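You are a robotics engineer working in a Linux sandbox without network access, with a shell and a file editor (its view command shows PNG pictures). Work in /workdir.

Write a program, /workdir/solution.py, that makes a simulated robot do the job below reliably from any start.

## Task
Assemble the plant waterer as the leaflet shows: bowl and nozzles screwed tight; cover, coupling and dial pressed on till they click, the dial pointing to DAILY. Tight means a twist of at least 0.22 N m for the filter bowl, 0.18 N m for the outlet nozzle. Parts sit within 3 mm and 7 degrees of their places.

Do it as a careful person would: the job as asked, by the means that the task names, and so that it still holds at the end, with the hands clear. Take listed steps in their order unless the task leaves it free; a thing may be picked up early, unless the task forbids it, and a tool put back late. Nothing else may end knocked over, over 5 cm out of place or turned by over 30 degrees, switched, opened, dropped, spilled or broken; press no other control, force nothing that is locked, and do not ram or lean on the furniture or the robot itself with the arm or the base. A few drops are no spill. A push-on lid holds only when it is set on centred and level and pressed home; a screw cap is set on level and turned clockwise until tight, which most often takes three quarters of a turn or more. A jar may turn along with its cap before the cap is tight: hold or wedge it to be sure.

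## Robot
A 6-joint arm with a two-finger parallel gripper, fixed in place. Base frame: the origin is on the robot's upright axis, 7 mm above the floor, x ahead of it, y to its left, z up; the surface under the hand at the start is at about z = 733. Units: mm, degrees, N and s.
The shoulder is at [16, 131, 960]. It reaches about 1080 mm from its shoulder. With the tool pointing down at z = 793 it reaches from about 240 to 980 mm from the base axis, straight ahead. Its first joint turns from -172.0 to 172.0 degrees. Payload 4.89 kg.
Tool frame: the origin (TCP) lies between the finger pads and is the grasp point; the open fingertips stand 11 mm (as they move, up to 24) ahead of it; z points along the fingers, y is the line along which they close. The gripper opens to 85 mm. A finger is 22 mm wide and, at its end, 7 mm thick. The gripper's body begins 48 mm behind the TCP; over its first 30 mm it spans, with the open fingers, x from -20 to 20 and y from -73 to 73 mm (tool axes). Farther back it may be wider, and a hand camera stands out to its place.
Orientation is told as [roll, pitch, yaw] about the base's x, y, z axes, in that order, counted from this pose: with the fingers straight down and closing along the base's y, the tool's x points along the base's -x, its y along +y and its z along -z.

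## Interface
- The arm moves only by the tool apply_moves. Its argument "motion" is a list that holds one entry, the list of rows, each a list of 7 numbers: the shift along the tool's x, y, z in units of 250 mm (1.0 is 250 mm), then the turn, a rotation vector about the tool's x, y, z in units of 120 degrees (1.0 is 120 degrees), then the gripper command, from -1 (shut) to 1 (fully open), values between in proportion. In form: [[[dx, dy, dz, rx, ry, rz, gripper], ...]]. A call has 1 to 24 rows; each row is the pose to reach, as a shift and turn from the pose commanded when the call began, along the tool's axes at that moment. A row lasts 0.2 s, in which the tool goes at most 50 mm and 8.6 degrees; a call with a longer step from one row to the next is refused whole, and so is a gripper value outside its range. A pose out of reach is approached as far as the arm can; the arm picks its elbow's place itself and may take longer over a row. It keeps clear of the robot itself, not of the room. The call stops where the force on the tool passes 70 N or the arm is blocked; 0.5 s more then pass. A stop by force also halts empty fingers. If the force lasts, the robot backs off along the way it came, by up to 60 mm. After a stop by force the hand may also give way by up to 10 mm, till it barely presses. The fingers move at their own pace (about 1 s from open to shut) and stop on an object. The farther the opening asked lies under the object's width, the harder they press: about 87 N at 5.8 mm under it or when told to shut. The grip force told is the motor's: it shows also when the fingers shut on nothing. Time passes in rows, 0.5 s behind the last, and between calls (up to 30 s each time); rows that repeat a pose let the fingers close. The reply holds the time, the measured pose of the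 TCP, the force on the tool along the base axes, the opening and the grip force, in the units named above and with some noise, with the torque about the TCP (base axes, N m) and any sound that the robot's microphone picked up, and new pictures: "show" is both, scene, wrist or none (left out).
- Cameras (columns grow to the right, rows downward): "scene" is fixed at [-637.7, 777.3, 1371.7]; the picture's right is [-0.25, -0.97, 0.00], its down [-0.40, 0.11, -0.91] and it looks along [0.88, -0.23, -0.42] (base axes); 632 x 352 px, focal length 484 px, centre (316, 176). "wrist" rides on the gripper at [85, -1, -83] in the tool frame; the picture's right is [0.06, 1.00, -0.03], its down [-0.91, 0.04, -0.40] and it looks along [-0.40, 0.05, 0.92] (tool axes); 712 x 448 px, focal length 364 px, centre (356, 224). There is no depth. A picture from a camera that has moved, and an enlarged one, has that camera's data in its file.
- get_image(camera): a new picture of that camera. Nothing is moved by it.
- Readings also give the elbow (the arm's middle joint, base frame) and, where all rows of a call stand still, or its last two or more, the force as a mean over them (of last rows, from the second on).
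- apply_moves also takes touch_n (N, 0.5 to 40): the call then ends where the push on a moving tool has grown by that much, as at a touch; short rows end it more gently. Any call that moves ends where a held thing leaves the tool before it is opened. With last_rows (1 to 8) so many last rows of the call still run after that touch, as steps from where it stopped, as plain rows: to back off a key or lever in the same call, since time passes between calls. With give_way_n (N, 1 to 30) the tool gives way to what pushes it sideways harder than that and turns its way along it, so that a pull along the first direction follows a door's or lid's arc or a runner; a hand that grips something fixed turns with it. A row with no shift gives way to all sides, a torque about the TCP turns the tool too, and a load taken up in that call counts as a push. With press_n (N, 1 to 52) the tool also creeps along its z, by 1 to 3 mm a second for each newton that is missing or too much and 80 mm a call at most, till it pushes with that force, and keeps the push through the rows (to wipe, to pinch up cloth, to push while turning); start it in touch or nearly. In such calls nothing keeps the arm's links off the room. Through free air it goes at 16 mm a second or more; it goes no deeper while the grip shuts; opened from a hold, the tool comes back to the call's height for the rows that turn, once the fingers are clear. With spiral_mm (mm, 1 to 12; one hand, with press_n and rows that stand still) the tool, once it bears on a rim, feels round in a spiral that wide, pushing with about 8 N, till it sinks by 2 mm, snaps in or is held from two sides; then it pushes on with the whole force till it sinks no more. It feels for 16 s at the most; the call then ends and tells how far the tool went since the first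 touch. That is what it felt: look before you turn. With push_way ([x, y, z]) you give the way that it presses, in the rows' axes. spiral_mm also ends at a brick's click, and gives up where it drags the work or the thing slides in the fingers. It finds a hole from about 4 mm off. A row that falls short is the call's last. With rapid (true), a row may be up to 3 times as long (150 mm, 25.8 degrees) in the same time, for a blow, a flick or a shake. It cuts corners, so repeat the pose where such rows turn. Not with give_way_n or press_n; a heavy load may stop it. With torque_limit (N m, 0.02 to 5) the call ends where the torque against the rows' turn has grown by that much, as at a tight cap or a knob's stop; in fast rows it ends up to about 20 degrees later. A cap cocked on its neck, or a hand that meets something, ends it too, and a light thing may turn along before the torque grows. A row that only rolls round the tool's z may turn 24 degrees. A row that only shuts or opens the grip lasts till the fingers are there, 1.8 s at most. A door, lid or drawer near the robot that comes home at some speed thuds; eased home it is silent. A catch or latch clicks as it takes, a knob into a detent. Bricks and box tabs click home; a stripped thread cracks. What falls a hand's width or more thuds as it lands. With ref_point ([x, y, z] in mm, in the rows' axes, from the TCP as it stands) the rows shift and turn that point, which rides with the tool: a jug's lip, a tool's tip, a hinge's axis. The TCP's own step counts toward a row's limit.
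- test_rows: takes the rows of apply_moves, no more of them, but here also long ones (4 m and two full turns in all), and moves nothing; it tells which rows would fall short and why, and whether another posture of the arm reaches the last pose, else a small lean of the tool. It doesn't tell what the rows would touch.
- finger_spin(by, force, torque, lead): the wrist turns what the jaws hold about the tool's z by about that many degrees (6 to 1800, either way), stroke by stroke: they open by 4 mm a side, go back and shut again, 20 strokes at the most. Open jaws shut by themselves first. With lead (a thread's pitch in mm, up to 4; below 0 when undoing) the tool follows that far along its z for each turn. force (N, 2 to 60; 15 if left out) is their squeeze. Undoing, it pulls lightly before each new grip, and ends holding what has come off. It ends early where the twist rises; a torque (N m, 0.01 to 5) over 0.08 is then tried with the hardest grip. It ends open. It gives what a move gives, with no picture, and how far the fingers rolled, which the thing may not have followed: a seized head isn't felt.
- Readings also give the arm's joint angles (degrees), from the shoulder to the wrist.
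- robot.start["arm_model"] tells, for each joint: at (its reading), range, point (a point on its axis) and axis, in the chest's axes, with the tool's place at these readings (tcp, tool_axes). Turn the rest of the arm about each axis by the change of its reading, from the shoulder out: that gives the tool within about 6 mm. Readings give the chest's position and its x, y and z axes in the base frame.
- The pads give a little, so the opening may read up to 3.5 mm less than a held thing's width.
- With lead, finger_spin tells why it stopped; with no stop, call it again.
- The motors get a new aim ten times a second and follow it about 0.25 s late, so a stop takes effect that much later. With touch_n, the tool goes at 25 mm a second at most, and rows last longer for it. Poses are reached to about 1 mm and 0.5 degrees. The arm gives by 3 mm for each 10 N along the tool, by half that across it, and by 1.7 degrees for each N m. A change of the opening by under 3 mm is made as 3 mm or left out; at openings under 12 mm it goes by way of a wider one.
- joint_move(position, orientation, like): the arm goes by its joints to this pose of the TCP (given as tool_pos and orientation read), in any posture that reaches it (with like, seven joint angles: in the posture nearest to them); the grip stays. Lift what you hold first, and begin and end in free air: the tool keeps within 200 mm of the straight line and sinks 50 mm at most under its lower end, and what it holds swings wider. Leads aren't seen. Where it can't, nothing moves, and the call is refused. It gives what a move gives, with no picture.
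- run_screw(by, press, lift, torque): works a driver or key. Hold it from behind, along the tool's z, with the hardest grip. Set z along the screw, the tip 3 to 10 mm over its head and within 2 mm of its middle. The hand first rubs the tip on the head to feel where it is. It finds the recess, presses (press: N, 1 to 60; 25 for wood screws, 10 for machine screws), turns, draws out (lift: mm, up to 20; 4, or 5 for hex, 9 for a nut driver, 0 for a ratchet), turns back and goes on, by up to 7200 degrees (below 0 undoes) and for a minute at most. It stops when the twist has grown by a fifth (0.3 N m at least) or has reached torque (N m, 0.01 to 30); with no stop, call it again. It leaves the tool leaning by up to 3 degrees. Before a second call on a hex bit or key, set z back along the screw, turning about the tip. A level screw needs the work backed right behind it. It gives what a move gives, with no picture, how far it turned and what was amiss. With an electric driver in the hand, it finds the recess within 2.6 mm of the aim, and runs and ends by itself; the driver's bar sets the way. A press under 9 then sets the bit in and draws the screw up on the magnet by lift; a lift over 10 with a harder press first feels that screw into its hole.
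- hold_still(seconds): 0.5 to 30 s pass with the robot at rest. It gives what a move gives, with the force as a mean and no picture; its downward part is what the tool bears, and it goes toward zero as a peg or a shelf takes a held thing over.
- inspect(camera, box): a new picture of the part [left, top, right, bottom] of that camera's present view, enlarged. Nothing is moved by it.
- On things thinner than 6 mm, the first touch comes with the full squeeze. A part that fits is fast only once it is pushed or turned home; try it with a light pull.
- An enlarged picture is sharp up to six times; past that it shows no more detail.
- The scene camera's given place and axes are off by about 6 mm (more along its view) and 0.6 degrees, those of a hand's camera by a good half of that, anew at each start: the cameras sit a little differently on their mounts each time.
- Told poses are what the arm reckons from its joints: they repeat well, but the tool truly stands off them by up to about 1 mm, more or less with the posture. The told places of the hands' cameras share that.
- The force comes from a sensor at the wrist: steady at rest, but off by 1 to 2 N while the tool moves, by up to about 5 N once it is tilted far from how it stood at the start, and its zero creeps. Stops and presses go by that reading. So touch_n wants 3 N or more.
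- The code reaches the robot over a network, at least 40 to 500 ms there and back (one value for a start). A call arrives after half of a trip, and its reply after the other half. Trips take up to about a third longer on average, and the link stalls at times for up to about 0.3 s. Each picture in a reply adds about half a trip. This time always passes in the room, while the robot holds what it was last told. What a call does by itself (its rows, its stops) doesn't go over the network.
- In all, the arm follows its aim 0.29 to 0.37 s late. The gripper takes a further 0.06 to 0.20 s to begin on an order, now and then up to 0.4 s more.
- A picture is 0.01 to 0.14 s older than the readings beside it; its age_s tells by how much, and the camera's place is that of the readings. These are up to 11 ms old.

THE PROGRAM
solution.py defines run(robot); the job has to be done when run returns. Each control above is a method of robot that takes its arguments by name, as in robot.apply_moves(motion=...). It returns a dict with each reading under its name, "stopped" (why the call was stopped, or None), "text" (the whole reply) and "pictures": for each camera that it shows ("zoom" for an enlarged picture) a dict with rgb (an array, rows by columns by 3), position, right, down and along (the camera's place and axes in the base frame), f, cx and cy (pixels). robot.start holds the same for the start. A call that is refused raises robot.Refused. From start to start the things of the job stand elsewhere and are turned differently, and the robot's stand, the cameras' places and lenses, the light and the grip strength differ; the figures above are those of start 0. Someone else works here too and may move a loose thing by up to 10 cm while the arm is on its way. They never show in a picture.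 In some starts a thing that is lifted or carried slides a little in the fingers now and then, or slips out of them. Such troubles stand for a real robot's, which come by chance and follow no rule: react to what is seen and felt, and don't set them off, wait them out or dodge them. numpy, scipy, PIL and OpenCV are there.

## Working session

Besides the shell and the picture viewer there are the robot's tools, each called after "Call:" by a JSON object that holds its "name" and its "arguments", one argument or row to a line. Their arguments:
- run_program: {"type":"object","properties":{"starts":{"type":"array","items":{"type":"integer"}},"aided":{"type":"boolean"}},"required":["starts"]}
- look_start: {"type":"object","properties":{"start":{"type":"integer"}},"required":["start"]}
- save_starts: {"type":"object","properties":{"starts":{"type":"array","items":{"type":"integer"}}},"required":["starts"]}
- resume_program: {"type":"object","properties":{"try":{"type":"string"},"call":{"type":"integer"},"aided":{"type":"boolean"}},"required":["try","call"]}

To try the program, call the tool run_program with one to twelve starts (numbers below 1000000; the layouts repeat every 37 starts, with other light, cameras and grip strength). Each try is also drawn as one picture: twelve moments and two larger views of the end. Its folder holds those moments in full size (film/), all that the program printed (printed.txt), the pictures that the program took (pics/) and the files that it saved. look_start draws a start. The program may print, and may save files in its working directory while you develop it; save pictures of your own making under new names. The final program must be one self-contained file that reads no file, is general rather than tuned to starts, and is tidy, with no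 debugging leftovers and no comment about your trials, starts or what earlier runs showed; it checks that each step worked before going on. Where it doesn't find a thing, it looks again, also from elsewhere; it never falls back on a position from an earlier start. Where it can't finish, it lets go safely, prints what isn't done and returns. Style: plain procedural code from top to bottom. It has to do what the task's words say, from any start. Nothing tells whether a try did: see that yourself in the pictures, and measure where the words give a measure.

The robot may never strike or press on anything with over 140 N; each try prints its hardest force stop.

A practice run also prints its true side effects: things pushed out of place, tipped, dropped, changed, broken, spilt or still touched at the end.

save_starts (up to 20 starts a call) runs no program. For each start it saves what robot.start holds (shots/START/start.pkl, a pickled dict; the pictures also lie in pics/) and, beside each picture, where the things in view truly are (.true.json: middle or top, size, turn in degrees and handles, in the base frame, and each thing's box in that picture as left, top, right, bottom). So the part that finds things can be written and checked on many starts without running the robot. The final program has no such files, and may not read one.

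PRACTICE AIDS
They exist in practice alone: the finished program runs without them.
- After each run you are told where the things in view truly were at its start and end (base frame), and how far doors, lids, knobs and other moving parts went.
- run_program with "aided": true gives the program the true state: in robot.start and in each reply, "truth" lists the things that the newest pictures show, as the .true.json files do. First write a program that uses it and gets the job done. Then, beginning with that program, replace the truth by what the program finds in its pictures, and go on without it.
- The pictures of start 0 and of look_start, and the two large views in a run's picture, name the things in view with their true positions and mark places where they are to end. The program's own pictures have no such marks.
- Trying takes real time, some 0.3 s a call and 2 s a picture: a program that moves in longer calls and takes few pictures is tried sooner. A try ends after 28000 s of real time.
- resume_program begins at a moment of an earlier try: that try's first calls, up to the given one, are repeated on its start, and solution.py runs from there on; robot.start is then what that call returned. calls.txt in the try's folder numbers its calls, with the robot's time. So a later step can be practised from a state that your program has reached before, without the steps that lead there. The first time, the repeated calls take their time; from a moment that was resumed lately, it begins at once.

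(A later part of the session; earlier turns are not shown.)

```bash
cd /workdir && cat src/k_steps.py
```

```text
# ---------------------------------------------------------------- fitting the parts

def leaflet_steps():
    """The parts in the leaflet's order.

    x, z: the foot's place on the body. depth: how far over that place the part can first meet something.
    entry: how far over it the part has passed the last rim. twist: what makes it tight.
    """
    def step(name, x, z, depth, entry, joint="set", twist=0.0, axes=np.eye(3)):
        return SimpleNamespace(name=name, pos=on_body(x, 0, z), axes=world.axes @ axes, depth=depth * world.scale,
                               entry=entry * world.scale, joint=joint, twist=twist)

    return [step("seal", FILTER_X, 38, 24, 10, "lay"),
            step("screen", FILTER_X, 50, 12, 8),
            step("bowl", FILTER_X, 43, 57, 9, "screw", 0.22),
            step("battery", BATTERY_HOLES[0], 37, 33, 29),
            step("battery", BATTERY_HOLES[1], 87.5, 33, 29, axes=turn((0, 1, 0), 180)),
            step("cover", 0, 55, 33, 12, "click"),
            *(step(colour + " dripper", x, 40, 12, 9) for colour, x in zip(DRIPPER_COLOURS, OUTLETS)),
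            *(step("nozzle", x, 42, 19, 8.5, "screw", 0.18) for x in OUTLETS),
            step("dial", DIAL_X, 40, 10, 7, "click", axes=turn(UP, -90)),
            step("coupling", INLET_X, 43, 22, 17, "click")]


def height_over(step):
    return held_part().pos[2] - step.pos[2]


def bring_over(step, axes):
    """Brings the held part to just over the first thing that it can meet at its place."""
    pos, rot = pose_for((step.pos, axes))
    travel(pos + (step.depth + 28) * UP, rot)
    check_load()
    pos, rot = pose_for((step.pos, axes))
    lean = angle_between(rot[:, 2], -UP)
    if step.joint != "lay" and (min(room_at(pos + UP, rot, arm.width, obstacles())) < 0
                                or lean > {"set": 70, "click": 8, "screw": 3}[step.joint]):
        raise Setback(f"the {step.name} has slid too far in the fingers")
    if move(pos + (step.depth + 6) * UP, rot, step=4, touch_n=4)["stopped"]:
        move(arm.pos + 25 * UP, step=8)
        raise Setback(f"the {step.name} was stopped over its place")
    settle(pos, rot, max(arm.load.pos, 2 * arm.load.centre - arm.load.pos, key=lambda end: end[2]))


def insert(step, axes):
    """Lowers the held part till it is past the rims of its place, feeling round if it lands on one."""
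    for _ in range(3):
        bring_over(step, axes)
        feel_by(-(height_over(step) + 3) * UP)
        log('  put',world.settled,held_part().pos-step.pos,arm.force); take_view(step.pos+15*UP,80) #DEV
        for _ in range(2):
            if holding() and height_over(step) > step.entry:
                if press_down(9, spiral_mm=4):
                    return True
                log('  spiral',held_part().pos-step.pos,arm.force) #DEV
        if not holding():
            raise Setback(f"the {step.name} has slipped out of the fingers")
        if height_over(step) < step.entry + 1.5:
            return False
        move(arm.pos + (step.depth + 28 - height_over(step)) * UP, step=5)
    raise Setback(f"the {step.name} does not go onto its place")


def press_till_click():
    clicked = any(press_down(force) for force in (15, 30, 42, 52, 52))
    log('  click',clicked,arm.force) #DEV
    press_down(2)
    return clicked


def reach_down_to(point, width, yaw):
    """Lowers the empty fingers, opened to a width, till their tips are at a point or touch something.

    Gives the tool's position with the tips at the point.
    """
    rot = min((hand_down(heading(world.axes[:, 0]) + yaw + flip) for flip in (0, 180)),
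              key=lambda rot: abs(wrist_roll(point, rot)))
    pos = point + tip_length(width) * UP
    travel(pos + 26 * UP, rot)
    set_opening(width)
    settle(pos, rot, tip_length(width) * UP)
    feel_by(at_height(arm.pos, pos[2]) - arm.pos, step=2)
    return pos


def seat_seal(step):
    """Centres the seal round the filter's neck, pushes it down the thread and tells whether it lies flat."""
    seal = KINDS["seal"]
    for _ in range(3):
        for yaw in (45, 135):
            pos = reach_down_to(step.pos + 2 * UP, (2 * seal.radius + 18) * world.scale, yaw)
            set_opening(2 * seal.radius * world.scale + 0.5)
            log('  centre',arm.pos-pos,arm.width/world.scale); take_view(step.pos,70) #DEV
            set_opening(arm.width + 8)
            move(pos + 26 * UP, step=8)
        flat = 0
        for yaw in (135, 45, 135, 45):
            pos = reach_down_to(step.pos + (seal.height * world.scale - 1) * UP, (2 * seal.through + 3) * world.scale, yaw)
            log('  seal',arm.pos-pos,round(arm.width/world.scale,1),world.settled) #DEV
            for force in (12, 25, 36, 48):
                if arm.pos[2] - pos[2] > 1.8:
                    press_down(force)
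                    log('   press',arm.pos-pos,arm.force) #DEV
            flat = (flat + 1) * (arm.pos[2] - pos[2] < 2.3)
            move(pos + 26 * UP, step=5)
            if flat == 2:
                return True
    return False


def screw_tight(step):
    """Turns the part between the fingers clockwise until it takes half as much again as the twist asked for."""
    for _ in range(3):
        reply = take_reading(arm.robot.finger_spin(by=900, force=20, torque=1.5 * step.twist, lead=2))
        log('  spin',held_part().pos-step.pos,repr(reply['stopped']),extra(reply)) #DEV
        if "torque asked for" in (reply["stopped"] or ""):
            return True
    return False


def put_on(step, axes):
    """Fits the held part, lets go of it and tells whether it was felt or heard to go home."""
    if step.joint == "lay":
        bring_over(step, axes)
        feel_by(-5 * UP)
        let_go()
        return seat_seal(step)
    clicked = insert(step, axes)
    if step.joint == "set":
        for force in (10, 25, 2):
            if height_over(step) > 2.5 or arm.force[2] > 5:
                press_down(force)
                log('  push',force,height_over(step)) #DEV
        home = True
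    elif step.joint == "click":
        home = clicked or press_till_click()
    else:
        home = screw_tight(step)
    log('  home',home,held_part().pos-step.pos) #DEV
    let_go()
    return home


def look_at_place(step, axes):
    """The part as it is seen at or over its place, or None if it is not there."""
    part, views = replace_loose(None, make_part(step.name, step.pos, axes)), []
    for pose in two_viewpoints(part):
        travel(*pose)
        views.append(close_view(part))
    replace_loose(part)
    seen, share = measured(part, views)
    first=share #DEV
    if share < 0.75:
        other, better = best_of([measured(make_part(step.name, step.pos + z * UP, axes), views)
                                 for z in np.arange(3, step.entry + 6, 3)], 1)[0]
        if better > share + 0.08:
            seen, share = other, better
    log('  seat',(seen.pos-step.pos)@world.axes/world.scale,round(angle_between(seen.axes[:,2],axes[:,2]),1),round(angle_between(seen.axes[:,0],axes[:,0]),1),f'sh{first:.2f}/{share:.2f}') #DEV
    return seen if share > 0.45 else None


def do_step(step):
    axes = fetch(step)
    home = put_on(step, axes)
    part = look_at_place(step, axes)
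    if part is None:
        raise Setback(f"the {step.name} is not at its place")
    turned = angle_between(part.axes[:, 0], step.axes[:, 0]) * (step.name == "dial")
    if (not home or np.linalg.norm(part.pos - step.pos) > 2.8
            or max(turned, angle_between(part.axes[:, 2], step.axes[:, 2])) > 5.5):
        replace_loose(None, part)
        raise Setback(f"the {step.name} does not sit right")
    world.fitted.append(part)


def assemble():
    """Does the steps in their order. After a setback it frees the hand, looks the table over and tries again."""
    setbacks = 0
    while world.steps != [] and setbacks < TRIES_PER_STEP:
        try:
            if world.steps is None:
                measure_body()
                world.steps = leaflet_steps()
            if setbacks or not world.surveys:
                survey()
                log('survey',len(world.loose),'of',len(world.steps)+1) #DEV
            do_step(world.steps[0])
            world.steps.pop(0)
            setbacks = 0
        except (Setback, arm.robot.Refused) as setback:
            print("Setback:", setback)
            log('SETBACK',setback) #DEV
            if getattr(world,'stop',False): return #DEV
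            setbacks += 1
            empty_hand()


def run(robot):
    set_up_arm(robot)
    world.loose, world.fitted, world.scenery, world.surveys, world.steps = [], [], [], 0, None
    assemble()
    move(within_reach(at_height(arm.pos, max(arm.pos[2], ROUGH_TABLE_Z + 250)), arm.rot))
    if world.steps is None:
        print("Nothing is done: the waterer's body was not found.")
    elif world.steps:
        print("Not fitted:", ", ".join(step.name for step in world.steps))
    else:
        print("The waterer is assembled.")
```

```bash
cd /workdir && cat src/b_cam.py src/c_space.py src/e_parts.py
```

```text
# ---------------------------------------------------------------- pictures

def make_view(picture):
    return SimpleNamespace(
        image=np.asarray(picture["rgb"], np.float32), focal=float(picture["f"]),
        centre=np.array([picture["cx"], picture["cy"]]) - 0.5, told_eye=np.array(picture["position"], float),
        told_axes=np.column_stack([picture["right"], picture["down"], picture["along"]]),
        fingers=finger_blocks(arm.pos, arm.rot, arm.width))


def camera(view, error=None):
    """The place and axes of a view's camera, with the measured error of its mount taken out."""
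    error = arm.eye_error if error is None else error
    return view.told_eye + view.told_axes @ error[:3], view.told_axes @ turn_by(error[3:])


def project(view, points, error=None):
    eye, axes = camera(view, error)
    local = (np.asarray(points) - eye) @ axes
    return view.centre + view.focal * local[..., :2] / np.maximum(local[..., 2:], 5.0)


def on_level(view, pixels, z):
    """Where the rays through these pixels meet the level plane at height z."""
    eye, axes = camera(view)
    rays = (np.asarray(pixels) - view.centre) / view.focal @ axes[:, :2].T + axes[:, 2]
    return eye + rays * (z - eye[2]) / np.minimum(rays[..., 2:], -1e-3)


def sample(image, pixels):
    pixels = np.asarray(pixels, np.float32)
    return cv2.remap(image, pixels[..., 0], pixels[..., 1], cv2.INTER_LINEAR, borderMode=cv2.BORDER_REPLICATE)


def in_picture(view, pixels, margin=2):
    return np.all((pixels >= margin) & (pixels < np.array(view.image.shape[1::-1]) - margin), axis=-1)


def circle(centre, radius, count=32, axes=np.eye(3)):
    """Points on a circle, each with the circle's direction there."""
    angles = np.linspace(0, 2 * np.pi, count, endpoint=False)[:, None]
    out = np.cos(angles) * axes[:, 0] + np.sin(angles) * axes[:, 1]
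    return np.hstack([centre + radius * out, np.cross(axes[:, 2], out)])


def line(a, b, count=12):
    a, b = np.asarray(a, float), np.asarray(b, float)
    shares = np.linspace(0.08, 0.92, count)[:, None]
    return np.hstack([a + shares * (b - a), np.tile(unit(b - a), (count, 1))])


def edge_pixels(view, edges, error=None):
    pixels = project(view, edges[:, :3], error)
    along = unit(project(view, edges[:, :3] + 0.1 * edges[:, 3:], error) - pixels)
    return pixels, along[:, ::-1] * [1, -1]


def nearest_edges(view, pixels, normals, reach):
    """How far along each normal the plainest edge lies, in pixels, and how plain it is."""
    if not hasattr(view, "tones"):
        view.tones = cv2.GaussianBlur(np.log(view.image + 25), (0, 0), 0.9)
    steps = np.arange(-int(reach) - 2, int(reach) + 3)
    spots = pixels[:, None] + steps[:, None] * normals[:, None]
    along = normals[:, None, ::-1] * [1.5, -1.5]
    profile = sum(sample(view.tones, spots + k * along) for k in (-1, 0, 1)) / 3
    slope = np.linalg.norm(profile[:, 2:] - profile[:, :-2], axis=2)
    peak = (slope[:, 1:-1] >= slope[:, :-2]) & (slope[:, 1:-1] > slope[:, 2:])
    best = np.argmax(slope[:, 1:-1] * peak * np.exp(-0.7 * (steps[2:-2] / reach) ** 2), axis=1)
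    rows = np.arange(len(pixels))
    before, middle, after = (slope[rows, best + k] for k in range(3))
    shift = 0.5 * (before - after) / np.minimum(before - 2 * middle + after, -1e-6)
    return steps[2:-2][best] + np.clip(shift, -0.5, 0.5), middle * peak[rows, best]


def fit_edges(outline, guess, doubt, views, reaches):
    """Adjusts the numbers in guess until outline(numbers, view) lies on the edges in the views.

    outline gives pixels, normals, which of them are in sight and the pixels per mm. doubt tells how far
    each number may be off. Returns the numbers and the share of the outline that lies on an edge.
    """
    guess, doubt = np.array(guess, float), np.array(doubt, float)
    numbers = guess.copy()
    for reach in reaches:
        slopes, gaps, weights, slack = [], [], [], []
        for view in views:
            pixels, normals, seen, zoom = outline(numbers, view)
            seen = seen & in_picture(view, pixels)
            if not seen.any():
                continue
            gap, plainness = nearest_edges(view, pixels[seen], normals[seen], max(2.0, reach * zoom))
            moved = [np.sum((outline(numbers + nudge, view)[0] - pixels) * normals, axis=1)[seen]
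                     for nudge in np.diag(0.01 * doubt)]
            slopes.append(np.transpose(moved) / (0.01 * zoom))
            gaps.append(gap / zoom)
            weights.append(np.clip((plainness - 0.02) / 0.1, 0, 1))
            slack.append(np.full(len(gap), max(0.2, 0.8 / zoom)))
        if not gaps:
            return numbers, 0.0
        slopes, gaps, weights, slack = (np.concatenate(x) for x in (slopes, gaps, weights, slack))
        step = np.zeros(len(numbers))
        for spread in (1.0, 0.6, 0.4, 0.3, 0.25):
            left = gaps - slopes @ step
            trust = weights / (1 + (left / np.maximum(slack, spread * reach)) ** 2) ** 2 / (3 * slack) ** 2
            step = np.linalg.solve(slopes.T @ (slopes * trust[:, None]) + np.eye(len(step)),
                                   slopes.T @ (trust * gaps) - (numbers - guess) / doubt)
        numbers = numbers + step * doubt
    return numbers, float(np.mean((np.abs(gaps - slopes @ step) < 2 * slack) & (weights > 0.2)))


# ---------------------------------------------------------------- keeping clear

def block(origin, axes, xs, ys, zs, scale=1.0, colour=None):
    """A box that spans these ranges in a frame."""
    spans = np.array([xs, ys, zs], float) * scale
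    return SimpleNamespace(centre=origin + axes @ spans.mean(axis=1), axes=axes, is_round=False, colour=colour,
                           half=np.abs(spans[:, 1] - spans[:, 0]) / 2)


def post(origin, axes, x, radius, zs, scale=1.0, colour=None):
    """A cylinder along a frame's z."""
    solid = block(origin, axes, (x - radius, x + radius), (-radius, radius), zs, scale, colour)
    solid.is_round = True
    return solid


def corners(solid, grow=0.0):
    signs = np.array([[x, y, z] for x in (-1, 1) for y in (-1, 1) for z in (-1, 1)], float)
    if solid.is_round:
        signs = np.vstack([circle(UP * z, 1.0, 12)[:, :3] for z in (-1, 1)])
    return solid.centre + (signs * (solid.half + grow)) @ solid.axes.T


def distance_to(solid, points):
    local = np.abs((points - solid.centre) @ solid.axes)
    if solid.is_round:
        local[..., :2] = np.hypot(local[..., :1], local[..., 1:2]) * [1, 0]
    beyond = local - solid.half
    return np.linalg.norm(np.maximum(beyond, 0), axis=-1) + np.minimum(beyond.max(axis=-1), 0)


def gap_between(balls, solids, enough=30.0):
    """The smallest gap between balls (x, y, z, radius) and solids, up to enough."""
    if not solids or not len(balls):
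        return enough
    middle = balls[:, :3].mean(axis=0)
    spread = np.max(np.linalg.norm(balls[:, :3] - middle, axis=1) + balls[:, 3])
    bounds = (np.linalg.norm([solid.centre - middle for solid in solids], axis=1) - spread
              - np.linalg.norm([solid.half for solid in solids], axis=1))
    for index in np.argsort(bounds):
        if bounds[index] >= enough or enough < 0:
            break
        enough = min(enough, np.min(distance_to(solids[index], balls[:, :3]) - balls[:, 3]))
    return enough


def crossed(solids, starts, end, grow=0.0):
    """Which of the straight lines from starts to end pass through one of the solids, taken as boxes."""
    hit = np.zeros(len(starts), bool)
    for solid in solids:
        a = (starts - solid.centre) @ solid.axes
        way = (end - solid.centre) @ solid.axes - a + 1e-9
        low, high = (-solid.half - grow - a) / way, (solid.half + grow - a) / way
        hit |= np.maximum(np.minimum(low, high).max(axis=1), 0) < np.minimum(np.maximum(low, high).min(axis=1), 1)
    return hit


def tip_length(width):
    """How far the fingertips stand ahead of the TCP at this opening."""
    return float(np.sqrt(57.15 ** 2 - (width / 2 - 4.9) ** 2) - 32.3)


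def ball_grid(xs, ys, zs, radius=0.0):
    return np.array([[x, y, z, radius] for x in xs for y in ys for z in zs], float)


@cache
def hand_shape(width, play):
    """The fingers, as they open from width by play on each side, and the rest of the hand, as balls."""
    out, tip = width / 2 + play, tip_length(width)
    finger = np.vstack([
        ball_grid(np.linspace(-11, 11, 7), (out, out + 7), tip - np.array([0, 4, 8, 14, 22, 30, 38])),
        ball_grid(np.linspace(-11, 11, 7), (out - play,), (tip,)),
        ball_grid((-7.5, 0, 7.5), (out + 13.3,), tip - np.array([6.5, 12, 18, 26, 34, 41]))])
    links = [ball_grid((-7, 7), (out + 7, out + 16), (tip - 47,), 8)]
    for share in np.linspace(0, 1, 5):
        y, z = (1 - share) * np.array([out + 24, tip - 52]) + share * np.array([56 + out / 6, -68 - out / 2])
        links.append(ball_grid((-12, 0, 12), (y,), (z,), 9))
    links = np.vstack(links + [ball_grid((0,), (0, 20), (-70, -88), 23), ball_grid((-47,), (10,), (-89, -115), 9)])
    lens = placed(ball_grid((-9, 9), (-9, 9), (-5, -23), 8), arm.eye + arm.eye_axes @ arm.eye_error[:3], arm.eye_axes)
    mirror = [1, -1, 1, 1]
    return (np.vstack([finger, finger * mirror]),
            np.vstack([links, links * mirror, ball_grid((0,), (0,), (-118, -145, -175, -205), 42), lens]))


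def placed(balls, pos, rot):
    return np.column_stack([pos + balls[:, :3] @ rot.T, balls[:, 3]])


def arm_balls(pos, rot, joints):
    """The wrist and the forearm as balls."""
    pivot, bearing, axis = wrist_axes(pos, rot[:, 2])
    knuckle = pivot + arm.wrist * axis
    end = knuckle - arm.side * level(bearing + 90)
    elbow = arm.upper * turn(level(bearing + 90), joints[1]) @ UP
    spots = [pivot, pivot - 25 * rot[:, 2], (pivot + knuckle) / 2, knuckle + 20 * axis, (knuckle + end) / 2]
    spots += [end + share * (elbow - end) for share in np.linspace(0, 1, 7)]
    return np.column_stack([arm.root + spots, np.full(len(spots), 52.0)])


def finger_blocks(pos, rot, width):
    out, tip = width / 2, tip_length(width)
    return [block(pos, rot, (-x, x), (side * out, side * (out + y)), (tip - back, tip - front))
            for side in (-1, 1) for x, y, back, front in ((11, 7, 38, 0), (7.5, 13.3, 45, 6), (15, 14, 50, 36),
                                                          (20, 34, 110, 43), (20, 60, 110, 68))]


def solids_of(parts):
    return [solid for part in parts for solid in part.solids]


def obstacles(but=None):
    """Everything on the table that the hand has to keep off, as solids."""
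    return world.body + world.scenery + solids_of(part for part in world.loose + world.fitted if part is not but)


def room_at(pos, rot, width, solids, load=None, play=0):
    """The gap that the fingers, with their load, and the rest of the robot have at a tool pose."""
    joints = joints_for(pos, rot)
    if joints is None:
        return -1.0, -1.0
    fingers, hand = hand_shape(round(width), play)
    rest = placed(hand, pos, rot), arm_balls(pos, rot, joints)
    rest_gap = min(30.0, *(np.min(balls[:, 2] - balls[:, 3]) - world.table for balls in rest))
    for balls in rest:
        rest_gap = gap_between(balls, solids, rest_gap)
    if rest_gap < 0:
        return -1.0, -1.0
    fingers = placed(fingers if load is None else np.vstack([fingers, load]), pos, rot)
    return gap_between(fingers, solids), rest_gap


def within_reach(pos, rot):
    """The position, drawn toward the robot as far as the arm needs."""
    for share in np.linspace(0, 0.3, 16):
        nearer = pos + share * (at_height(arm.root, pos[2]) - pos)
        if joints_for(nearer, rot) is not None:
            return nearer
    return pos


def load_balls():
    """The held part as balls in the tool frame."""
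    if arm.load is None:
        return None
    return np.vstack([[[*solid.centre, solid.half.min()], *([*corner, 0] for corner in corners(solid))]
                      for solid in arm.load.solids])


def way_is_free(stops, width):
    solids, load = obstacles(), load_balls()
    ends = [(pos, room_at(pos, rot, width, solids, load)) for pos, rot in (stops[0], stops[-1])]
    for start, end in zip(stops, stops[1:]):
        for pos, rot in poses_between(start, end, 14.0):
            wanted = np.min([np.maximum(gaps, 0) - 1.5 + 0.05 * np.linalg.norm(pos - at) for at, gaps in ends], axis=0)
            if joints_for(pos, rot) is None or np.any(room_at(pos, rot, width, solids, load) < np.minimum(wanted, 9)):
                return False
    return True


def plan_way(pos, rot):
    """The stops of the lowest free way to a pose: up, across and down."""
    start, end = (arm.pos, arm.rot), (pos, rot)
    lowest = max(arm.pos[2], pos[2])
    for by_the_middle in (False, True):
        for z in lowest + np.array([0, 20, 45, 75, 110, 160, 220]):
            high = [(within_reach(at_height(p, z), r), r) for p, r in (start, end)]
            if by_the_middle:
                middle = at_height(arm.root, z) + 560 * level(heading(arm.pos + pos - 2 * arm.root))
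                high = [high[0], (middle, arm.rot), (middle, hand_down(heading(middle))), (middle, rot), high[1]]
            if way_is_free([start, *high, end], arm.width):
                return [*high, end]
    return None


def travel(pos, rot):
    stops = plan_way(pos, rot)
    if stops is None:
        raise Setback("no free way to the next pose")
    for stop in stops:
        if np.linalg.norm(stop[0] - arm.pos) > 2.5 or np.linalg.norm(turn_vector(arm.rot.T @ stop[1])) > 1.5:
            reply = move(*stop, step=25.0 if arm.load or stop[0][2] < world.table + 130 else 40.0)
            if reply["stopped"]:
                raise Setback("the arm was stopped on its way: " + reply["stopped"])


def hand_down(yaw):
    return turn(UP, yaw) @ FINGERS_DOWN


def set_opening(width):
    arm.opening = float(np.clip(width, 0, 85))
    return send([(arm.pos, arm.rot)] * 3)


# ---------------------------------------------------------------- looking

def viewpoint(point, ray, distance, yaw=None):
    """The tool pose from which the camera sees a point along a ray, clear of the fingers."""
    rot = hand_down(heading(point - arm.root) if yaw is None else yaw)
    rot = swing(rot @ unit([-0.33, 0, 1]), ray) @ rot
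    return point - distance * unit(ray) - rot @ arm.eye, rot


def slanted(yaw, slant):
    """The direction that leaves straight down by slant degrees toward a heading."""
    return np.sin(np.radians(slant)) * level(yaw) - np.cos(np.radians(slant)) * UP


def take_view(point=None, span=None):
    """A picture of the wrist camera: all of it, or enlarged so that its height spans so many mm round a point."""
    if point is None:
        return make_view(arm.robot.get_image(camera="wrist")["pictures"]["wrist"])
    local = arm.eye_axes.T @ (arm.rot.T @ (point - arm.pos) - arm.eye) - arm.eye_error[:3]
    size = span * arm.focal * np.linalg.norm(local) / local[2] ** 2
    half = np.clip(size / arm.frame[1], 1 / 6, 0.95) * arm.frame / 2
    middle = np.clip(arm.frame / 2 + arm.focal * local[:2] / local[2], half, arm.frame - half)
    box = [int(round(x)) for x in (*(middle - half), *(middle + half))]
    return make_view(arm.robot.inspect(camera="wrist", box=box)["pictures"]["zoom"])


# ---------------------------------------------------------------- the parts

def round_kind(outline, grip, free, bores=(0, 0)):
    """A kind of round part, in a frame at its foot with z along its axis.

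    outline: radius, height and the colour up to there, from foot to top. grip: the heights between which
    the pads hold it. free: the height that the fingers stay above when it is fitted. bores: the radii of
    the openings in its foot and top.
    """
    height = outline[-1][1]
    return SimpleNamespace(outline=np.array([point[:2] for point in outline], float), boxes=[], grip=grip, free=free,
                           colours=[point[2] for point in outline[1:]], height=height, through=min(bores),
                           radius=max(point[0] for point in outline),
                           holes=[(0, 0, z, radius) for radius, z in zip(bores, (0, height)) if radius])


def square_kind(boxes, colour, free=0, holes=()):
    """A kind of part that is made of boxes, each given by its ranges. holes: x, y, z and radius."""
    height = max(zs[1] for _, _, zs in boxes)
    return SimpleNamespace(outline=np.zeros((0, 2)), boxes=boxes, grip=(0, height), free=free, colours=[colour],
                           height=height, radius=boxes[0][1][1], holes=holes)


DRIPPER_COLOURS = ("blue", "red", "yellow", "white")
KINDS = {
    "rack": square_kind([((-80, 80), (-55, 55), (0, 6)), ((-80, 80), (-55, 0), (6, 17.5)),
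                         ((-80, 5), (15, 55), (6, 26)), ((40, 54), (5, 55), (6, 18.5)),
                         ((40, 54), (16, 44), (18.5, 24.5))], "wood",
                        holes=[(x, -30, 17.5, 5) for x in (-60, -20, 20, 60)] + [(x, 35, 26, 8) for x in (-60, -15)]),
    "seal": round_kind([(21, 0), (21, 4.3, "black"), (20.3, 5, "black")], (0, 5), 0.8, (16.3, 16.7)),
    "screen": round_kind([(12.5, 0), *((12.5, z, "slate") for z in (5, 22.5, 27.5, 45, 50))], (0, 50), 20, (9.5, 9.5)),
    "bowl": round_kind([(21, 0), (21, 62, "blue"), (16, 68, "blue")], (0, 62), 36, (17, 0)),
    "battery": round_kind([(7, 0), (7, 33, "blue"), (7, 49, "yellow"), (2.7, 49, None), (2.7, 50.5, None)], (0, 49), 38),
    "cover": square_kind([((-30.5, 30.5), (-18.5, 18.5), (0, 37))], "white", 12),
    "nozzle": round_kind([(12.7, 0), (12.7, 22, "black"), (10, 25, "black"), (2.4, 25, None), (2.4, 31.5, "black"),
                          (3.2, 31.5, None), (2, 38, "black")], (0, 22), 4, (9, 0)),
    "dial": round_kind([(14.9, 0), (14.9, 16, "orange"), (13.55, 18, "orange")], (0, 16), 3, (4.5, 0)),
    "coupling": round_kind([(14.7, 0), (14.7, 28, "orange"), (11, 32, "orange"), (12.5, 36, "grey"),
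                            (11.5, 50, "grey")], (0, 28), 5, (8, 8)),
    **{colour + " dripper": round_kind([(4.4, 0), (4.4, 12, colour), (7.5, 12, None), (7.5, 20, colour),
                                        (6.5, 21, colour)], (12, 20), 13, (0, 1.1))
       for colour in DRIPPER_COLOURS}}
SQUASHED_SEAL = 10
RACK_PLACES = {"seal": [(47, 30, 18)], "battery": [(-60, 35, 6), (-15, 35, 6)]}


def make_part(name, pos, axes):
    """A part at a pose, with the solids that it fills."""
    kind = KINDS[name]
    solids = [block(pos, axes, *box, world.scale, kind.colours[0]) for box in kind.boxes]
    solids += [post(pos, axes, 0, (r0 + r1) / 2, (z0, z1), world.scale, colour)
               for (r0, z0), (r1, z1), colour in zip(kind.outline, kind.outline[1:], kind.colours) if z1 > z0]
    return SimpleNamespace(name=name, kind=kind, pos=pos, axes=axes, solids=solids,
                           centre=pos + axes[:, 2] * kind.height * world.scale / 2)


def nudged(part, numbers, frame=np.eye(3)):
    """A part's pose after a shift and a turn about its centre, both along the axes of a frame."""
    spin = turn_by(frame @ numbers[3:])
    return part.centre + frame @ numbers[:3] + spin @ (part.pos - part.centre), spin @ part.axes


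@cache
def sharp_edges(name):
    kind = KINDS[name]
    rims = [(0, 0, z, radius) for radius, z in kind.outline] + list(kind.holes)
    edges = [circle(np.array(rim[:3]), rim[3], int(10 + 1.6 * rim[3])) for rim in rims]
    for xs, ys, zs in kind.boxes:
        edges += [rectangle(xs, ys, z, 14) for z in zs]
        edges += [line((x, y, zs[0]), (x, y, zs[1]), int(zs[1] - zs[0]) // 4) for x in xs for y in ys]
    return np.vstack(edges)


def part_edges(name, eye):
    """The edges and flanks of a kind of part, and which are in sight from a place in its frame."""
    kind, edges, bearing = KINDS[name], [sharp_edges(name)], heading(eye)
    if kind.boxes:
        return edges[0], ~crossed([block(0, np.eye(3), *box) for box in kind.boxes], edges[0][:, :3], eye, -0.1)
    for (r0, z0), (r1, z1) in zip(kind.outline, kind.outline[1:]):
        if z1 > z0:
            at_eye = r0 + (r1 - r0) * (eye[2] - z0) / (z1 - z0)
            spread = np.degrees(np.arccos(np.clip(at_eye / max(np.hypot(*eye[:2]), 1e-6), -1, 1)))
            for out in (level(bearing + spread), level(bearing - spread)):
                edges.append(line(r0 * out + z0 * UP, r1 * out + z1 * UP, int(2 + (z1 - z0) / 2)))
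    edges = np.vstack(edges)
    ray = edges[:, None, :3] + unit(eye - edges[:, None, :3]) * np.geomspace(0.7, 60, 14)[:, None]
    radius, z = np.hypot(ray[..., 0], ray[..., 1]), ray[..., 2]
    inside = (radius > kind.through) & (radius < np.interp(z, kind.outline[:, 1], kind.outline[:, 0]) - 0.05)
    return edges, ~np.any(inside & (z > 0.05) & (z < kind.height - 0.05), axis=1)


def fit_part(part, views, doubt, reaches, others, frame=np.eye(3)):
    """The part, moved so that its outline lies on the edges in the views, and the share of it that does."""
    near = [solid for solid in others if distance_to(solid, part.centre) < 90]

    def outline(numbers, view):
        pos, axes = nudged(part, numbers, frame)
        eye = camera(view)[0]
        edges, seen = part_edges(part.name, axes.T @ (eye - pos) / world.scale)
        edges = moved_edges(edges, pos, axes, world.scale)
        seen &= ~crossed(near, edges[:, :3], eye, -0.5) & ~crossed(view.fingers, edges[:, :3], eye, 0.7)
        return *edge_pixels(view, edges), seen, view.focal / max((part.centre - eye) @ view.told_axes[:, 2], 50)

    numbers, share = fit_edges(outline, np.zeros(6), doubt, views, reaches)
    return make_part(part.name, *nudged(part, numbers, frame)), share
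```

```bash
cd /workdir && cat src/f_find.py src/g_examine.py src/x_log.py
```

```text
# ---------------------------------------------------------------- finding the parts

def silhouette(view, solid, grow=0.0):
    return cv2.convexHull(project(view, corners(solid, grow)).astype(np.float32))[:, 0]


def paint(canvas, outline, value):
    cv2.fillConvexPoly(canvas, np.round(8 * np.clip(outline, -3e4, 3e4)).astype(np.int32), value, shift=3)


def covered(view, solids, grow=0.0):
    """Which pixels show one of these solids."""
    canvas = np.zeros(view.image.shape[:2], np.uint8)
    for solid in solids:
        if (solid.centre - view.told_eye) @ view.told_axes[:, 2] > 0:
            paint(canvas, silhouette(view, solid, grow), 1)
    return canvas > 0


def against_table(view):
    """The logarithm of each pixel's colour over that of the bare table near it."""
    tones = np.log(cv2.GaussianBlur(view.image, (0, 0), 0.7) + 10)
    rows, columns = np.indices(tones.shape[:2])
    spots = (on_level(view, np.stack([columns, rows], axis=-1), world.table) - world.origin) @ world.axes
    bare = np.all((spots[..., :2] > TABLE[0]) & (spots[..., :2] < TABLE[1] - (0, 260)), axis=-1)
    bare &= ~covered(view, view.fingers + world.body, 5)
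    if bare.mean() > 0.15:
        world.table_tone = np.median(tones[bare], axis=0)
    tones = tones - world.table_tone
    bare = (np.ptp(tones, axis=2) < 0.16) & (np.abs(tones[..., 1] + 0.05) < 0.35) & ~covered(view, view.fingers, 1)
    weight = bare.astype(np.float32)
    return tones - cv2.blur(tones * weight[..., None], (91, 91)) / (cv2.blur(weight, (91, 91))[..., None] + 0.02)


def ramp(x, low, high):
    return np.clip((x - low) / (high - low), 0, 1).astype(np.float32)


def colour_maps(view):
    """For each colour, how well each pixel has it, from 0 to 1."""
    if not hasattr(view, "maps"):
        tones = against_table(view)
        red, green, blue = np.moveaxis(tones, 2, 0)
        tint = red - (green + blue) / 2 + 0.866j * (green - blue)
        strength, hue, light = np.abs(tint), np.angle(tint, deg=True), tones.max(axis=2)
        view.maps = {name: ramp(np.abs(wrapped(hue - middle)), spread + 12, spread) * ramp(strength, weak, strong)
                     for name, middle, spread, weak, strong in (
                         ("blue", -147, 22, 0.2, 0.55), ("slate", -140, 25, 0.04, 0.13), ("red", 3, 19, 0.35, 0.9),
                         ("orange", 29, 14, 0.4, 1.1), ("yellow", 54, 10, 0.3, 0.7), ("wood", 36, 18, 0.15, 0.35))}
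        view.maps["black"] = ramp(light, -0.45, -0.9) * ramp(strength, 0.45, 0.25)
        view.maps["white"] = ramp(light, 0.05, 0.45) * ramp(strength, 0.35, 0.2)
        view.maps["grey"] = ramp(strength, 0.4, 0.2) * ramp(np.abs(light) + 2 * strength, 0, 0.3) - view.maps["black"]
    return view.maps


def in_sight(view, part, others):
    eye = camera(view)[0]
    size = max(part.kind.radius, part.kind.height / 2)
    depth = (part.centre - eye) @ view.told_axes[:, 2]
    return (depth > 80 and in_picture(view, project(view, part.centre), 0.7 * size * view.focal / depth)
            and not crossed(view.fingers, part.centre[None], eye, 60 * size / depth)[0]
            and not crossed(others, part.centre[None] + 4 * UP, eye, -1)[0])


def likeness(view, part, others, shifts):
    """How well a part's colours fill its outline in a view, and not its surroundings, for each shift of it."""
    eye = camera(view)[0]
    depth = (part.centre - eye) @ view.told_axes[:, 2]
    shapes = [(silhouette(view, solid), solid.colour)
              for solid in sorted(part.solids, key=lambda solid: -distance_to(solid, eye))
              if not crossed(others, solid.centre[None] + 4 * UP, eye, -1)[0]]
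    for *spot, radius in part.kind.holes:
        middle = part.pos + world.scale * part.axes @ spot
        if (eye - middle) @ part.axes[:, 2] * (1 if spot[2] else -1) > 0:
            rim = circle(middle, radius * world.scale, 12, part.axes)[:, :3]
            shapes.append((project(view, rim), "gap" if part.name == "seal" else "black"))
    if part.name == "dial" and (eye - part.centre) @ part.axes[:, 2] > 0:
        arrow = circle(2 * part.centre - part.pos, 4.5, 12, part.axes)[:, :3]
        shapes.append((project(view, arrow), "white"))
    if not shapes:
        return np.zeros(len(shifts))
    band = int(np.clip(4 * view.focal / depth, 3, 8))
    points = np.vstack([outline for outline, _ in shapes])
    corner = np.floor(points.min(axis=0)) - band - 2
    canvas = np.zeros((points.max(axis=0) - corner + band + 4).astype(int)[::-1], np.uint8)
    names = ["gap"] + [colour for _, colour in shapes]
    for outline, colour in shapes:
        paint(canvas, outline - corner, names.index(colour))
    around = cv2.distanceTransform((canvas == 0).astype(np.uint8), cv2.DIST_L2, 3)
    around = (around > 0) & (around < band + 0.5)
    moves = project(view, part.centre + shifts) - project(view, part.centre)
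    pad = int(np.abs(moves).max()) + 1
    size = np.array(canvas.shape[::-1]) + 2 * pad
    areas = {colour: canvas == names.index(colour) for colour in set(names) - {"gap", None}}
    total, match = sum(area.sum() for area in areas.values()) + 1, np.zeros((2 * pad + 1, 2 * pad + 1), np.float32)
    for colour, area in areas.items():
        pattern = (area - around * area.sum() / around.sum()) / total
        patch = cv2.getRectSubPix(colour_maps(view)[colour], size, corner - pad + (size - 1) / 2)
        match += cv2.matchTemplate(patch, pattern.astype(np.float32), cv2.TM_CCORR)
    return sample(match, (moves + pad)[None])[0]


def grain_map(view):
    """The direction of the edges at each pixel, as a vector at twice their angle that is short where they are weak."""
    if not hasattr(view, "grain"):
        tones = cv2.GaussianBlur(np.log(view.image + 25), (0, 0), 0.7)
        dy, dx = np.gradient(tones, axis=(0, 1))
        xx, yy, xy = (cv2.GaussianBlur(np.sum(product, axis=2), (0, 0), 0.6) for product in (dx * dx, dy * dy, dx * dy))
        view.grain = np.dstack([xx - yy, 2 * xy]) / (xx + yy + cv2.blur(xx + yy, (9, 9)) + 0.002)[..., None]
    return view.grain


def sharpness(view, part, others, shifts):
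    """How well a part's edges lie on edges in a view, for each shift of it."""
    eye = camera(view)[0]
    edges, seen = part_edges(part.name, part.axes.T @ (eye - part.pos) / world.scale)
    edges = moved_edges(edges[seen], part.pos, part.axes, world.scale)
    edges = edges[~crossed(others, edges[:, :3], eye, -0.5)]
    if not len(edges):
        return np.zeros(len(shifts))
    pixels, normals = edge_pixels(view, edges)
    nx, ny = normals.T
    moves = project(view, part.centre + shifts) - project(view, part.centre)
    grain = sample(grain_map(view), moves[:, None] + pixels)
    return np.sum(grain * np.column_stack([nx * nx - ny * ny, 2 * nx * ny]), axis=(1, 2)) / (len(edges) + 5)


def best_shift(part, views, others, reach):
    """The part, shifted by up to reach to where it matches the views best, and that match.

    Over a long reach the colours alone count, over a short one the edges too.
    """
    steps = np.linspace(-reach, reach, 15)
    shifts = ball_grid(steps, steps, (0,))[:, :3]
    views = [view for view in views if in_sight(view, part, others)]
    match = sum((likeness(view, part, others, shifts) for view in views), np.zeros(len(shifts)))
    if reach < 10:
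        match = match / 2 + sum(sharpness(view, part, others, shifts) for view in views)
    return make_part(part.name, part.pos + shifts[match.argmax()], part.axes), match.max() / (len(views) + 0.15)


def best_of(tries, count):
    return sorted(tries, key=lambda one: -one[1])[:count]


def resting(name, spot, axes):
    """A part with its centre over a spot and its lowest point at the spot's height."""
    part = make_part(name, np.zeros(3), axes)
    lowest = min(corners(solid)[:, 2].min() for solid in part.solids)
    return make_part(name, spot - at_height(part.centre, lowest), axes)


def ways_to_rest(name):
    on_side, over = turn((0, 1, 0), 90), turn((0, 1, 0), 180)
    if name == "rack":
        return [turn(UP, yaw) for yaw in range(0, 360, 10)]
    if name == "cover":
        return [turn(UP, yaw) @ axes for yaw in range(0, 180, 15) for axes in (np.eye(3), on_side)]
    if name == "seal":
        return [np.eye(3)]
    return [np.eye(3)] + [over] * (name not in ("nozzle", "screen")) + [turn(UP, yaw) @ on_side for yaw in range(0, 360, 20)]


def table_grid(step):
    xs, ys = np.meshgrid(*(np.arange(low, high, step) for low, high in (TABLE + [(10, 0), (-20, -40)]).T))
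    return world.origin + np.stack([xs, ys, 0 * xs], axis=-1) @ world.axes.T


def top_under(points, solids, grow=0.0):
    """The height of the highest of these solids under each point, or the table's."""
    top = np.full(points.shape[:-1], world.table)
    for solid in solids:
        over = distance_to(solid, points * (1, 1, 0) + solid.centre * UP) < grow
        top[over] = np.maximum(top[over], corners(solid)[:, 2].max())
    return top


def likely_spots(name, views, grid):
    """The spots of a grid over which the views agree best on a patch of a part's colour and size, best first."""
    kind = KINDS[name]
    points = grid + UP * min(kind.height / 2 + 6, 22, kind.height)
    size = max(kind.radius, kind.radius / 2 + kind.height / 4) * world.scale
    total, seen = np.zeros(grid.shape[:2], np.float32), np.full(grid.shape[:2], 0.5, np.float32)
    for view in views:
        colours = sum(colour_maps(view)[colour] for colour in set(kind.colours) - {None, "grey"})
        width = 2 * size * view.focal / (view.told_eye[2] - world.table)
        patches = cv2.blur(colours, (int(width) | 1,) * 2) - 1.3 * cv2.blur(colours, (int(2.2 * width) | 1,) * 2)
        pixels = project(view, points)
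        free = in_picture(view, pixels) * sample(1 - covered(view, view.fingers, 1).astype(np.float32), pixels)
        total += free * sample(np.maximum(patches, 0), pixels)
        seen += free
    total = cv2.blur(total / seen, (3, 3))
    for _ in range(25):
        spot = grid[np.unravel_index(total.argmax(), total.shape)]
        total[np.linalg.norm((grid - spot)[..., :2], axis=-1) < size + 8] = 0
        yield spot


def match_near(name, spot, views, ground, parts):
    """The pose near a spot in which a kind of part matches the views best, and that match."""
    near = [solid for solid in ground + solids_of(parts) if distance_to(solid, spot) < 70]
    levels = {world.table}
    if name != "rack":
        levels |= {float(top_under(spot[None], [solid], 12)[0]) for solid in ground if solid.colour}
    tries = [best_shift(resting(name, at_height(spot, z), axes), views, near, 14 + KINDS[name].radius / 3)
             for z in sorted(levels) for axes in ways_to_rest(name)]
    guesses = [part for part, match in best_of(tries, 18) if match > 0.05]
    guesses += [part for part in world.loose if part.name == name and np.linalg.norm((part.centre - spot)[:2]) < 1]
    tries = [best_shift(part, views, near, 6) for part in guesses]
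    if not tries:
        return None, 0.0
    tries = [best_shift(make_part(name, *nudged(part, np.array([0, 0, 0, 0, 0, yaw]))), views, near, 3)
             for part, _ in best_of(tries, 2) for yaw in (-10, -5, 0, 5, 10)]
    return best_of([(part, match * (not overlaps(part, parts))) for part, match in tries], 1)[0]


def overlaps(part, others):
    return any(min(distance_to(solid, a.centre) for solid in b.solids) < 0.6 * min(a.kind.radius, 13)
               for other in others if {part.name, other.name} != {"seal", "screen"}
               for a, b in ((part, other), (other, part)))


def recognise(names, views):
    """The rack and as many of the named parts as the views show. Large things are looked for first."""
    grid, ground, racks, parts = table_grid(4), world.body, [], []
    for name in sorted({"rack", *names}, key=lambda name: (-KINDS[name].radius * KINDS[name].height ** 0.8, name)):
        wanted, found = max(1, names.count(name)), []
        spots = [rack.pos + world.scale * rack.axes @ spot for rack in racks for spot in RACK_PLACES.get(name, ())]
        spots += [part.centre for part in world.loose if part.name == name]
        for spot in chain(spots, likely_spots(name, views, grid)):
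            part, match = match_near(name, spot, views, ground, parts + world.fitted)
            if part: part.match=match #DEV
            if match > 0.36 and not overlaps(part, [other for other, better in found if better > match]):
                found = [one for one in found if not overlaps(part, one[:1])] + [(part, match)]
            if sum(match > 0.56 for _, match in found) >= wanted:
                break
        found = [part for part, _ in best_of(found, wanted)]
        if name == "rack":
            racks = [fit_part(rack, views, (4, 4, 0.1, 0.1, 0.1, 3), (6, 4, 2), ground)[0] for rack in found]
            ground = ground + solids_of(racks)
            grid[..., 2] = top_under(grid, [solid for solid in ground if solid.colour])
        else:
            parts += found
    return racks + parts


def find_scenery(views):
    """Blocks for the walls and for what stands before the back one, from the first mark that no part explains."""
    grid = table_grid(5)
    known, rough = world.body + solids_of(world.loose + world.fitted), np.full(grid.shape[:2], 9.0)
    for view in views:
        contrast = cv2.morphologyEx(cv2.GaussianBlur(np.log(view.image + 10), (0, 0), 1.2), cv2.MORPH_GRADIENT,
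                                    np.ones((9, 9))).max(axis=2)
        contrast[covered(view, view.fingers, 3) | covered(view, known, 8)] = 9
        pixels = project(view, grid)
        rough = np.where(in_picture(view, pixels), np.minimum(rough, sample(contrast, pixels)), rough)
    xs, ys = np.moveaxis((grid - world.origin) @ world.axes, 2, 0)[:2]
    marks = (rough > 0.24) & (ys > 150) & (top_under(grid, known, 26) == world.table)
    marks &= (rough < 8) | (top_under(grid, known, 70) == world.table)
    _, labels, stats, _ = cv2.connectedComponentsWithStats(marks.astype(np.uint8))
    fronts = np.where(marks & (stats[labels, 4] > 30), ys, TABLE[1, 1] - 40).min(axis=0)
    fronts = grey_opening(fronts, 9) // 10 * 10
    cuts = [0, *np.flatnonzero(np.diff(fronts)) + 1, len(fronts)]
    boxes = [((xs[0, a] - 5, xs[0, b - 1] + 5), (fronts[a] + back, TABLE[1, 1]), (0, height))
             for a, b in zip(cuts, cuts[1:]) for back, height in ((0, 150), (65, 310))]
    boxes += [((TABLE[1, 0] - 35, 900), (-900, 900), (0, 400)), ((-900, 900), (TABLE[1, 1] - 20, 900), (0, 1500))]
    return [block(world.origin, world.axes, *box) for box in boxes]


def survey():
    """Looks the whole table over, each time from other places, and finds the parts that are not fitted yet."""
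    facing, views = heading(world.axes[:, 1]), []
    offset = 45 * level(137 * world.surveys) * (world.surveys > 0)
    world.surveys += 1
    move(within_reach(at_height(arm.pos, max(arm.pos[2], world.table + 200)), arm.rot))
    set_opening(85)
    columns = (-390, -170, 60, 290, 500)
    for x, y in [(x, -130) for x in columns[::-1]] + [(x, 190) for x in columns]:
        point = world.origin + world.axes @ (x, y, 0) + offset
        rays = [slanted(facing, 18)] + [slanted(heading(point - arm.root), slant) for slant in (25, 32, 40)]
        poses = [pose for pose in (viewpoint(point, ray, 410, facing) for ray in rays) if joints_for(*pose) is not None]
        if poses:
            travel(*poses[0])
            views.append(take_view())
    world.loose = recognise([step.name for step in world.steps], views)
    world.scenery = find_scenery(views)


# ---------------------------------------------------------------- a close look at one part

def two_viewpoints(part):
    """Two free tool poses from which the camera sees a part from near by, along well separated rays."""
    solids, outward, options = obstacles(), heading(part.centre - arm.root), []
    near = [solid for solid in obstacles(but=part) if 0 < distance_to(solid, part.centre) < 150]
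    skin = np.vstack([corners(solid, -1) for solid in part.solids])
    for slant, yaw in product((19, 27, 36, 46, 56), range(0, 360, 30)):
        ray = slanted(outward + yaw, slant)
        hidden = np.mean(crossed(near, skin, part.centre - 200 * ray, -1))
        for distance, roll in product((200, 260), (yaw, 0, 90, -90)):
            pose = viewpoint(part.centre, ray, distance, outward + roll)
            if min(room_at(*pose, arm.width, solids)) > 18 and pose[0][2] > world.table + 70:
                lean = angle_between(pose[1][:, 2], -UP)
                options.append((lean + slant + 60 * hidden + distance / 4 + abs(wrapped(roll)) / 20, ray, pose))
                break
    pairs = [(a[0] + b[0], a[2], b[2]) for a, b in combinations(options, 2) if angle_between(a[1], b[1]) > 37]
    if not pairs:
        raise Setback(f"the {part.name} can't be seen from near by")
    return sorted(min(pairs, key=lambda pair: pair[0])[1:], key=lambda pose: -np.trace(pose[1].T @ arm.rot))


def close_view(part):
    return take_view(part.centre, 35 + np.hypot(2 * part.kind.radius, part.kind.height) + 20 * len(part.kind.boxes))


def with_arrow(part, views):
    """The part; if it is the dial, with its x along its white arrow."""
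    if part.name != "dial":
        return part
    steps = np.linspace(-12, 12, 97)
    spots = ball_grid(steps, steps, (0,))[:, :3]
    spots = spots[np.linalg.norm(spots, axis=1) < 12]
    arrow = np.zeros(3)
    for view in views:
        pixels = project(view, 2 * part.centre - part.pos + world.scale * spots @ part.axes.T)
        red, _, blue = np.log(sample(view.image, pixels[None])[0] + 10).T
        orange, white = np.percentile(blue - red, (60, 95))
        weights = ramp((blue - red - orange) / (white - orange + 1e-6), 0.45, 0.65) + 1e-9
        long_way = np.linalg.eigh(np.cov(spots.T, aweights=weights))[1][:, -1]
        arrow += long_way * np.sign(weights @ spots @ long_way)
    return make_part("dial", part.pos, part.axes @ turn(UP, heading(arrow)))


def levelled(part):
    """The part, turned about its centre till it stands or lies level."""
    upward = max((*part.axes.T, *-part.axes.T), key=lambda axis: axis[2])
    if not part.kind.boxes and abs(part.axes[2, 2]) < 0.71:
        upward = unit(UP - part.axes[2, 2] * part.axes[:, 2])
    return make_part(part.name, *nudged(part, np.array([0, 0, 0, *turn_vector(swing(upward, UP))])))


def measured(part, views):
    """A part's exact pose and the share of its outline that is seen. It is level unless the views tell otherwise."""
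    others = obstacles(but=part)
    tilted = fit_part(part, views, (3, 3, 2, 8, 8, 8), (3, 2, 1.2, 0.7), others)
    flat = best_of([fit_part(levelled(guess), views, (3, 3, 2, 0.01, 0.01, 8), (2, 1.2, 0.8, 0.5), others)
                    for guess in (tilted[0], part)], 1)[0]
    tilt = np.linalg.norm(turn_vector(levelled(tilted[0]).axes @ tilted[0].axes.T))
    part, share = tilted if tilt > 2.5 and tilted[1] > flat[1] + 0.05 else flat
    return with_arrow(part, views), share


def replace_loose(old, new=None):
    world.loose = [part for part in world.loose if part is not old] + [new] * (new is not None)
    return new


def examine(part):
    """Measures a loose part from near by and checks that its neighbours are where they were."""
    wide, close = [], []
    for pose in two_viewpoints(part):
        travel(*pose)
        wide.append(take_view())
        close.append(close_view(part))
    others = [other for other in world.loose if other is not part]
    for other in others:
        around = [solid for solid in obstacles(but=other) if distance_to(solid, other.centre) < 90]
        if np.linalg.norm(other.centre - part.centre) < 150 and all(in_sight(view, other, around) for view in wide):
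            m=best_shift(other, wide, around, 4)[1] #DEV
            if m<.45: log('  neighbour',other.name,round(m,2)) #DEV
            if best_shift(other, wide, around, 4)[1] < 0.2:
                raise Setback(f"the {other.name} is not where it was")
    ground = world.body + solids_of(other for other in others if other.name == "rack")
    found, match = match_near(part.name, part.centre, wide, ground,
                              [other for other in others + world.fitted if other.name != "rack"])
    if match < 0.33:
        raise Setback(f"the {part.name} is not where it was")
    exact, share = measured(replace_loose(part, found), close)
    log('examine',part.name,f'm{match:.2f} sh{share:.2f}',exact.centre-part.centre,'z',round(min(corners(s)[:,2].min() for s in exact.solids)-world.table,1),'tilt',round(angle_between(exact.axes[:,2],UP))) #DEV
    if share < 0.35:
        raise Setback(f"the {part.name} could not be measured")
    return replace_loose(found, exact)

import pickle, time
np.set_printoptions(precision=1,suppress=True,linewidth=170,floatmode='fixed',sign=' ')
_tv=take_view
_n=[0]
def take_view(point=None,span=None):
    v=_tv(point,span); _n[0]+=1; v.name=f'v{_n[0]:03}'
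    d=dict(rgb=v.image.astype(np.uint8),f=v.focal,cx=v.centre[0]+.5,cy=v.centre[1]+.5,position=v.told_eye,right=v.told_axes[:,0],down=v.told_axes[:,1],along=v.told_axes[:,2],tool_p=arm.pos,tool_R=arm.rot,width=arm.width,
       world=dict(vars(world)),load=arm.load,eye_error=arm.eye_error,point=point,span=span,call=_c[0],arm={k:x for k,x in vars(arm).items() if k!='robot'})
    pickle.dump(d,open(v.name+'.pkl','wb')); return v
def log(*a):
    with open('log.txt','a') as f: print(f'{_n[0]}c{_c[0]}',*[str(x).replace('  ',' ').replace('[ ','[') if isinstance(x,np.ndarray) else x for x in a],file=f)
def extra(r):
    return ' | '.join(l for l in r['text'].split('\n') if l.split(':')[0] not in ('t','tool_pos','orientation','contact_force','torque','gripper_width','grip_force','joint angles','elbow','chest position','chest axes',"joints allow a turn about the tool's z of"))
def sound(r): return ' '.join(l for l in r['text'].split('\n') if 'sound' in l or 'click' in l or 'heard' in l)
_c=[0]
class _Proxy:
    def __init__(s,r): s.r=r; s.start=r.start; s.Refused=r.Refused
    def __getattr__(s,n):
        f=getattr(s.r,n)
        def g(**k):
            _c[0]+=1; r=f(**k)
            with open('trace.txt','a') as o: print(_c[0],n,{a:b for a,b in k.items() if a not in('motion','camera','box')} or '',len(k['motion'][0]) if 'motion' in k else '',*([r['tool_pos'],r['orientation'],r['contact_force'],r['torque'],r['gripper_width'],r['grip_force'],extra(r)] if 'tool_pos' in r else []),file=o)
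            return r
        return g
_run=run
def run(robot):
    t=time.time(); _run(_Proxy(robot)); log('END wall',round(time.time()-t),'cpu',round(time.process_time()))
def restore(robot):
    import base64,zlib
    d=pickle.loads(zlib.decompress(base64.b64decode(_STATE))); vars(world).update(d['world']); vars(arm).update(d['arm']); arm.robot=robot; _c[0]=d['call']; _n[0]=d['n']
    take_reading(robot.hold_still(seconds=0.5))
```

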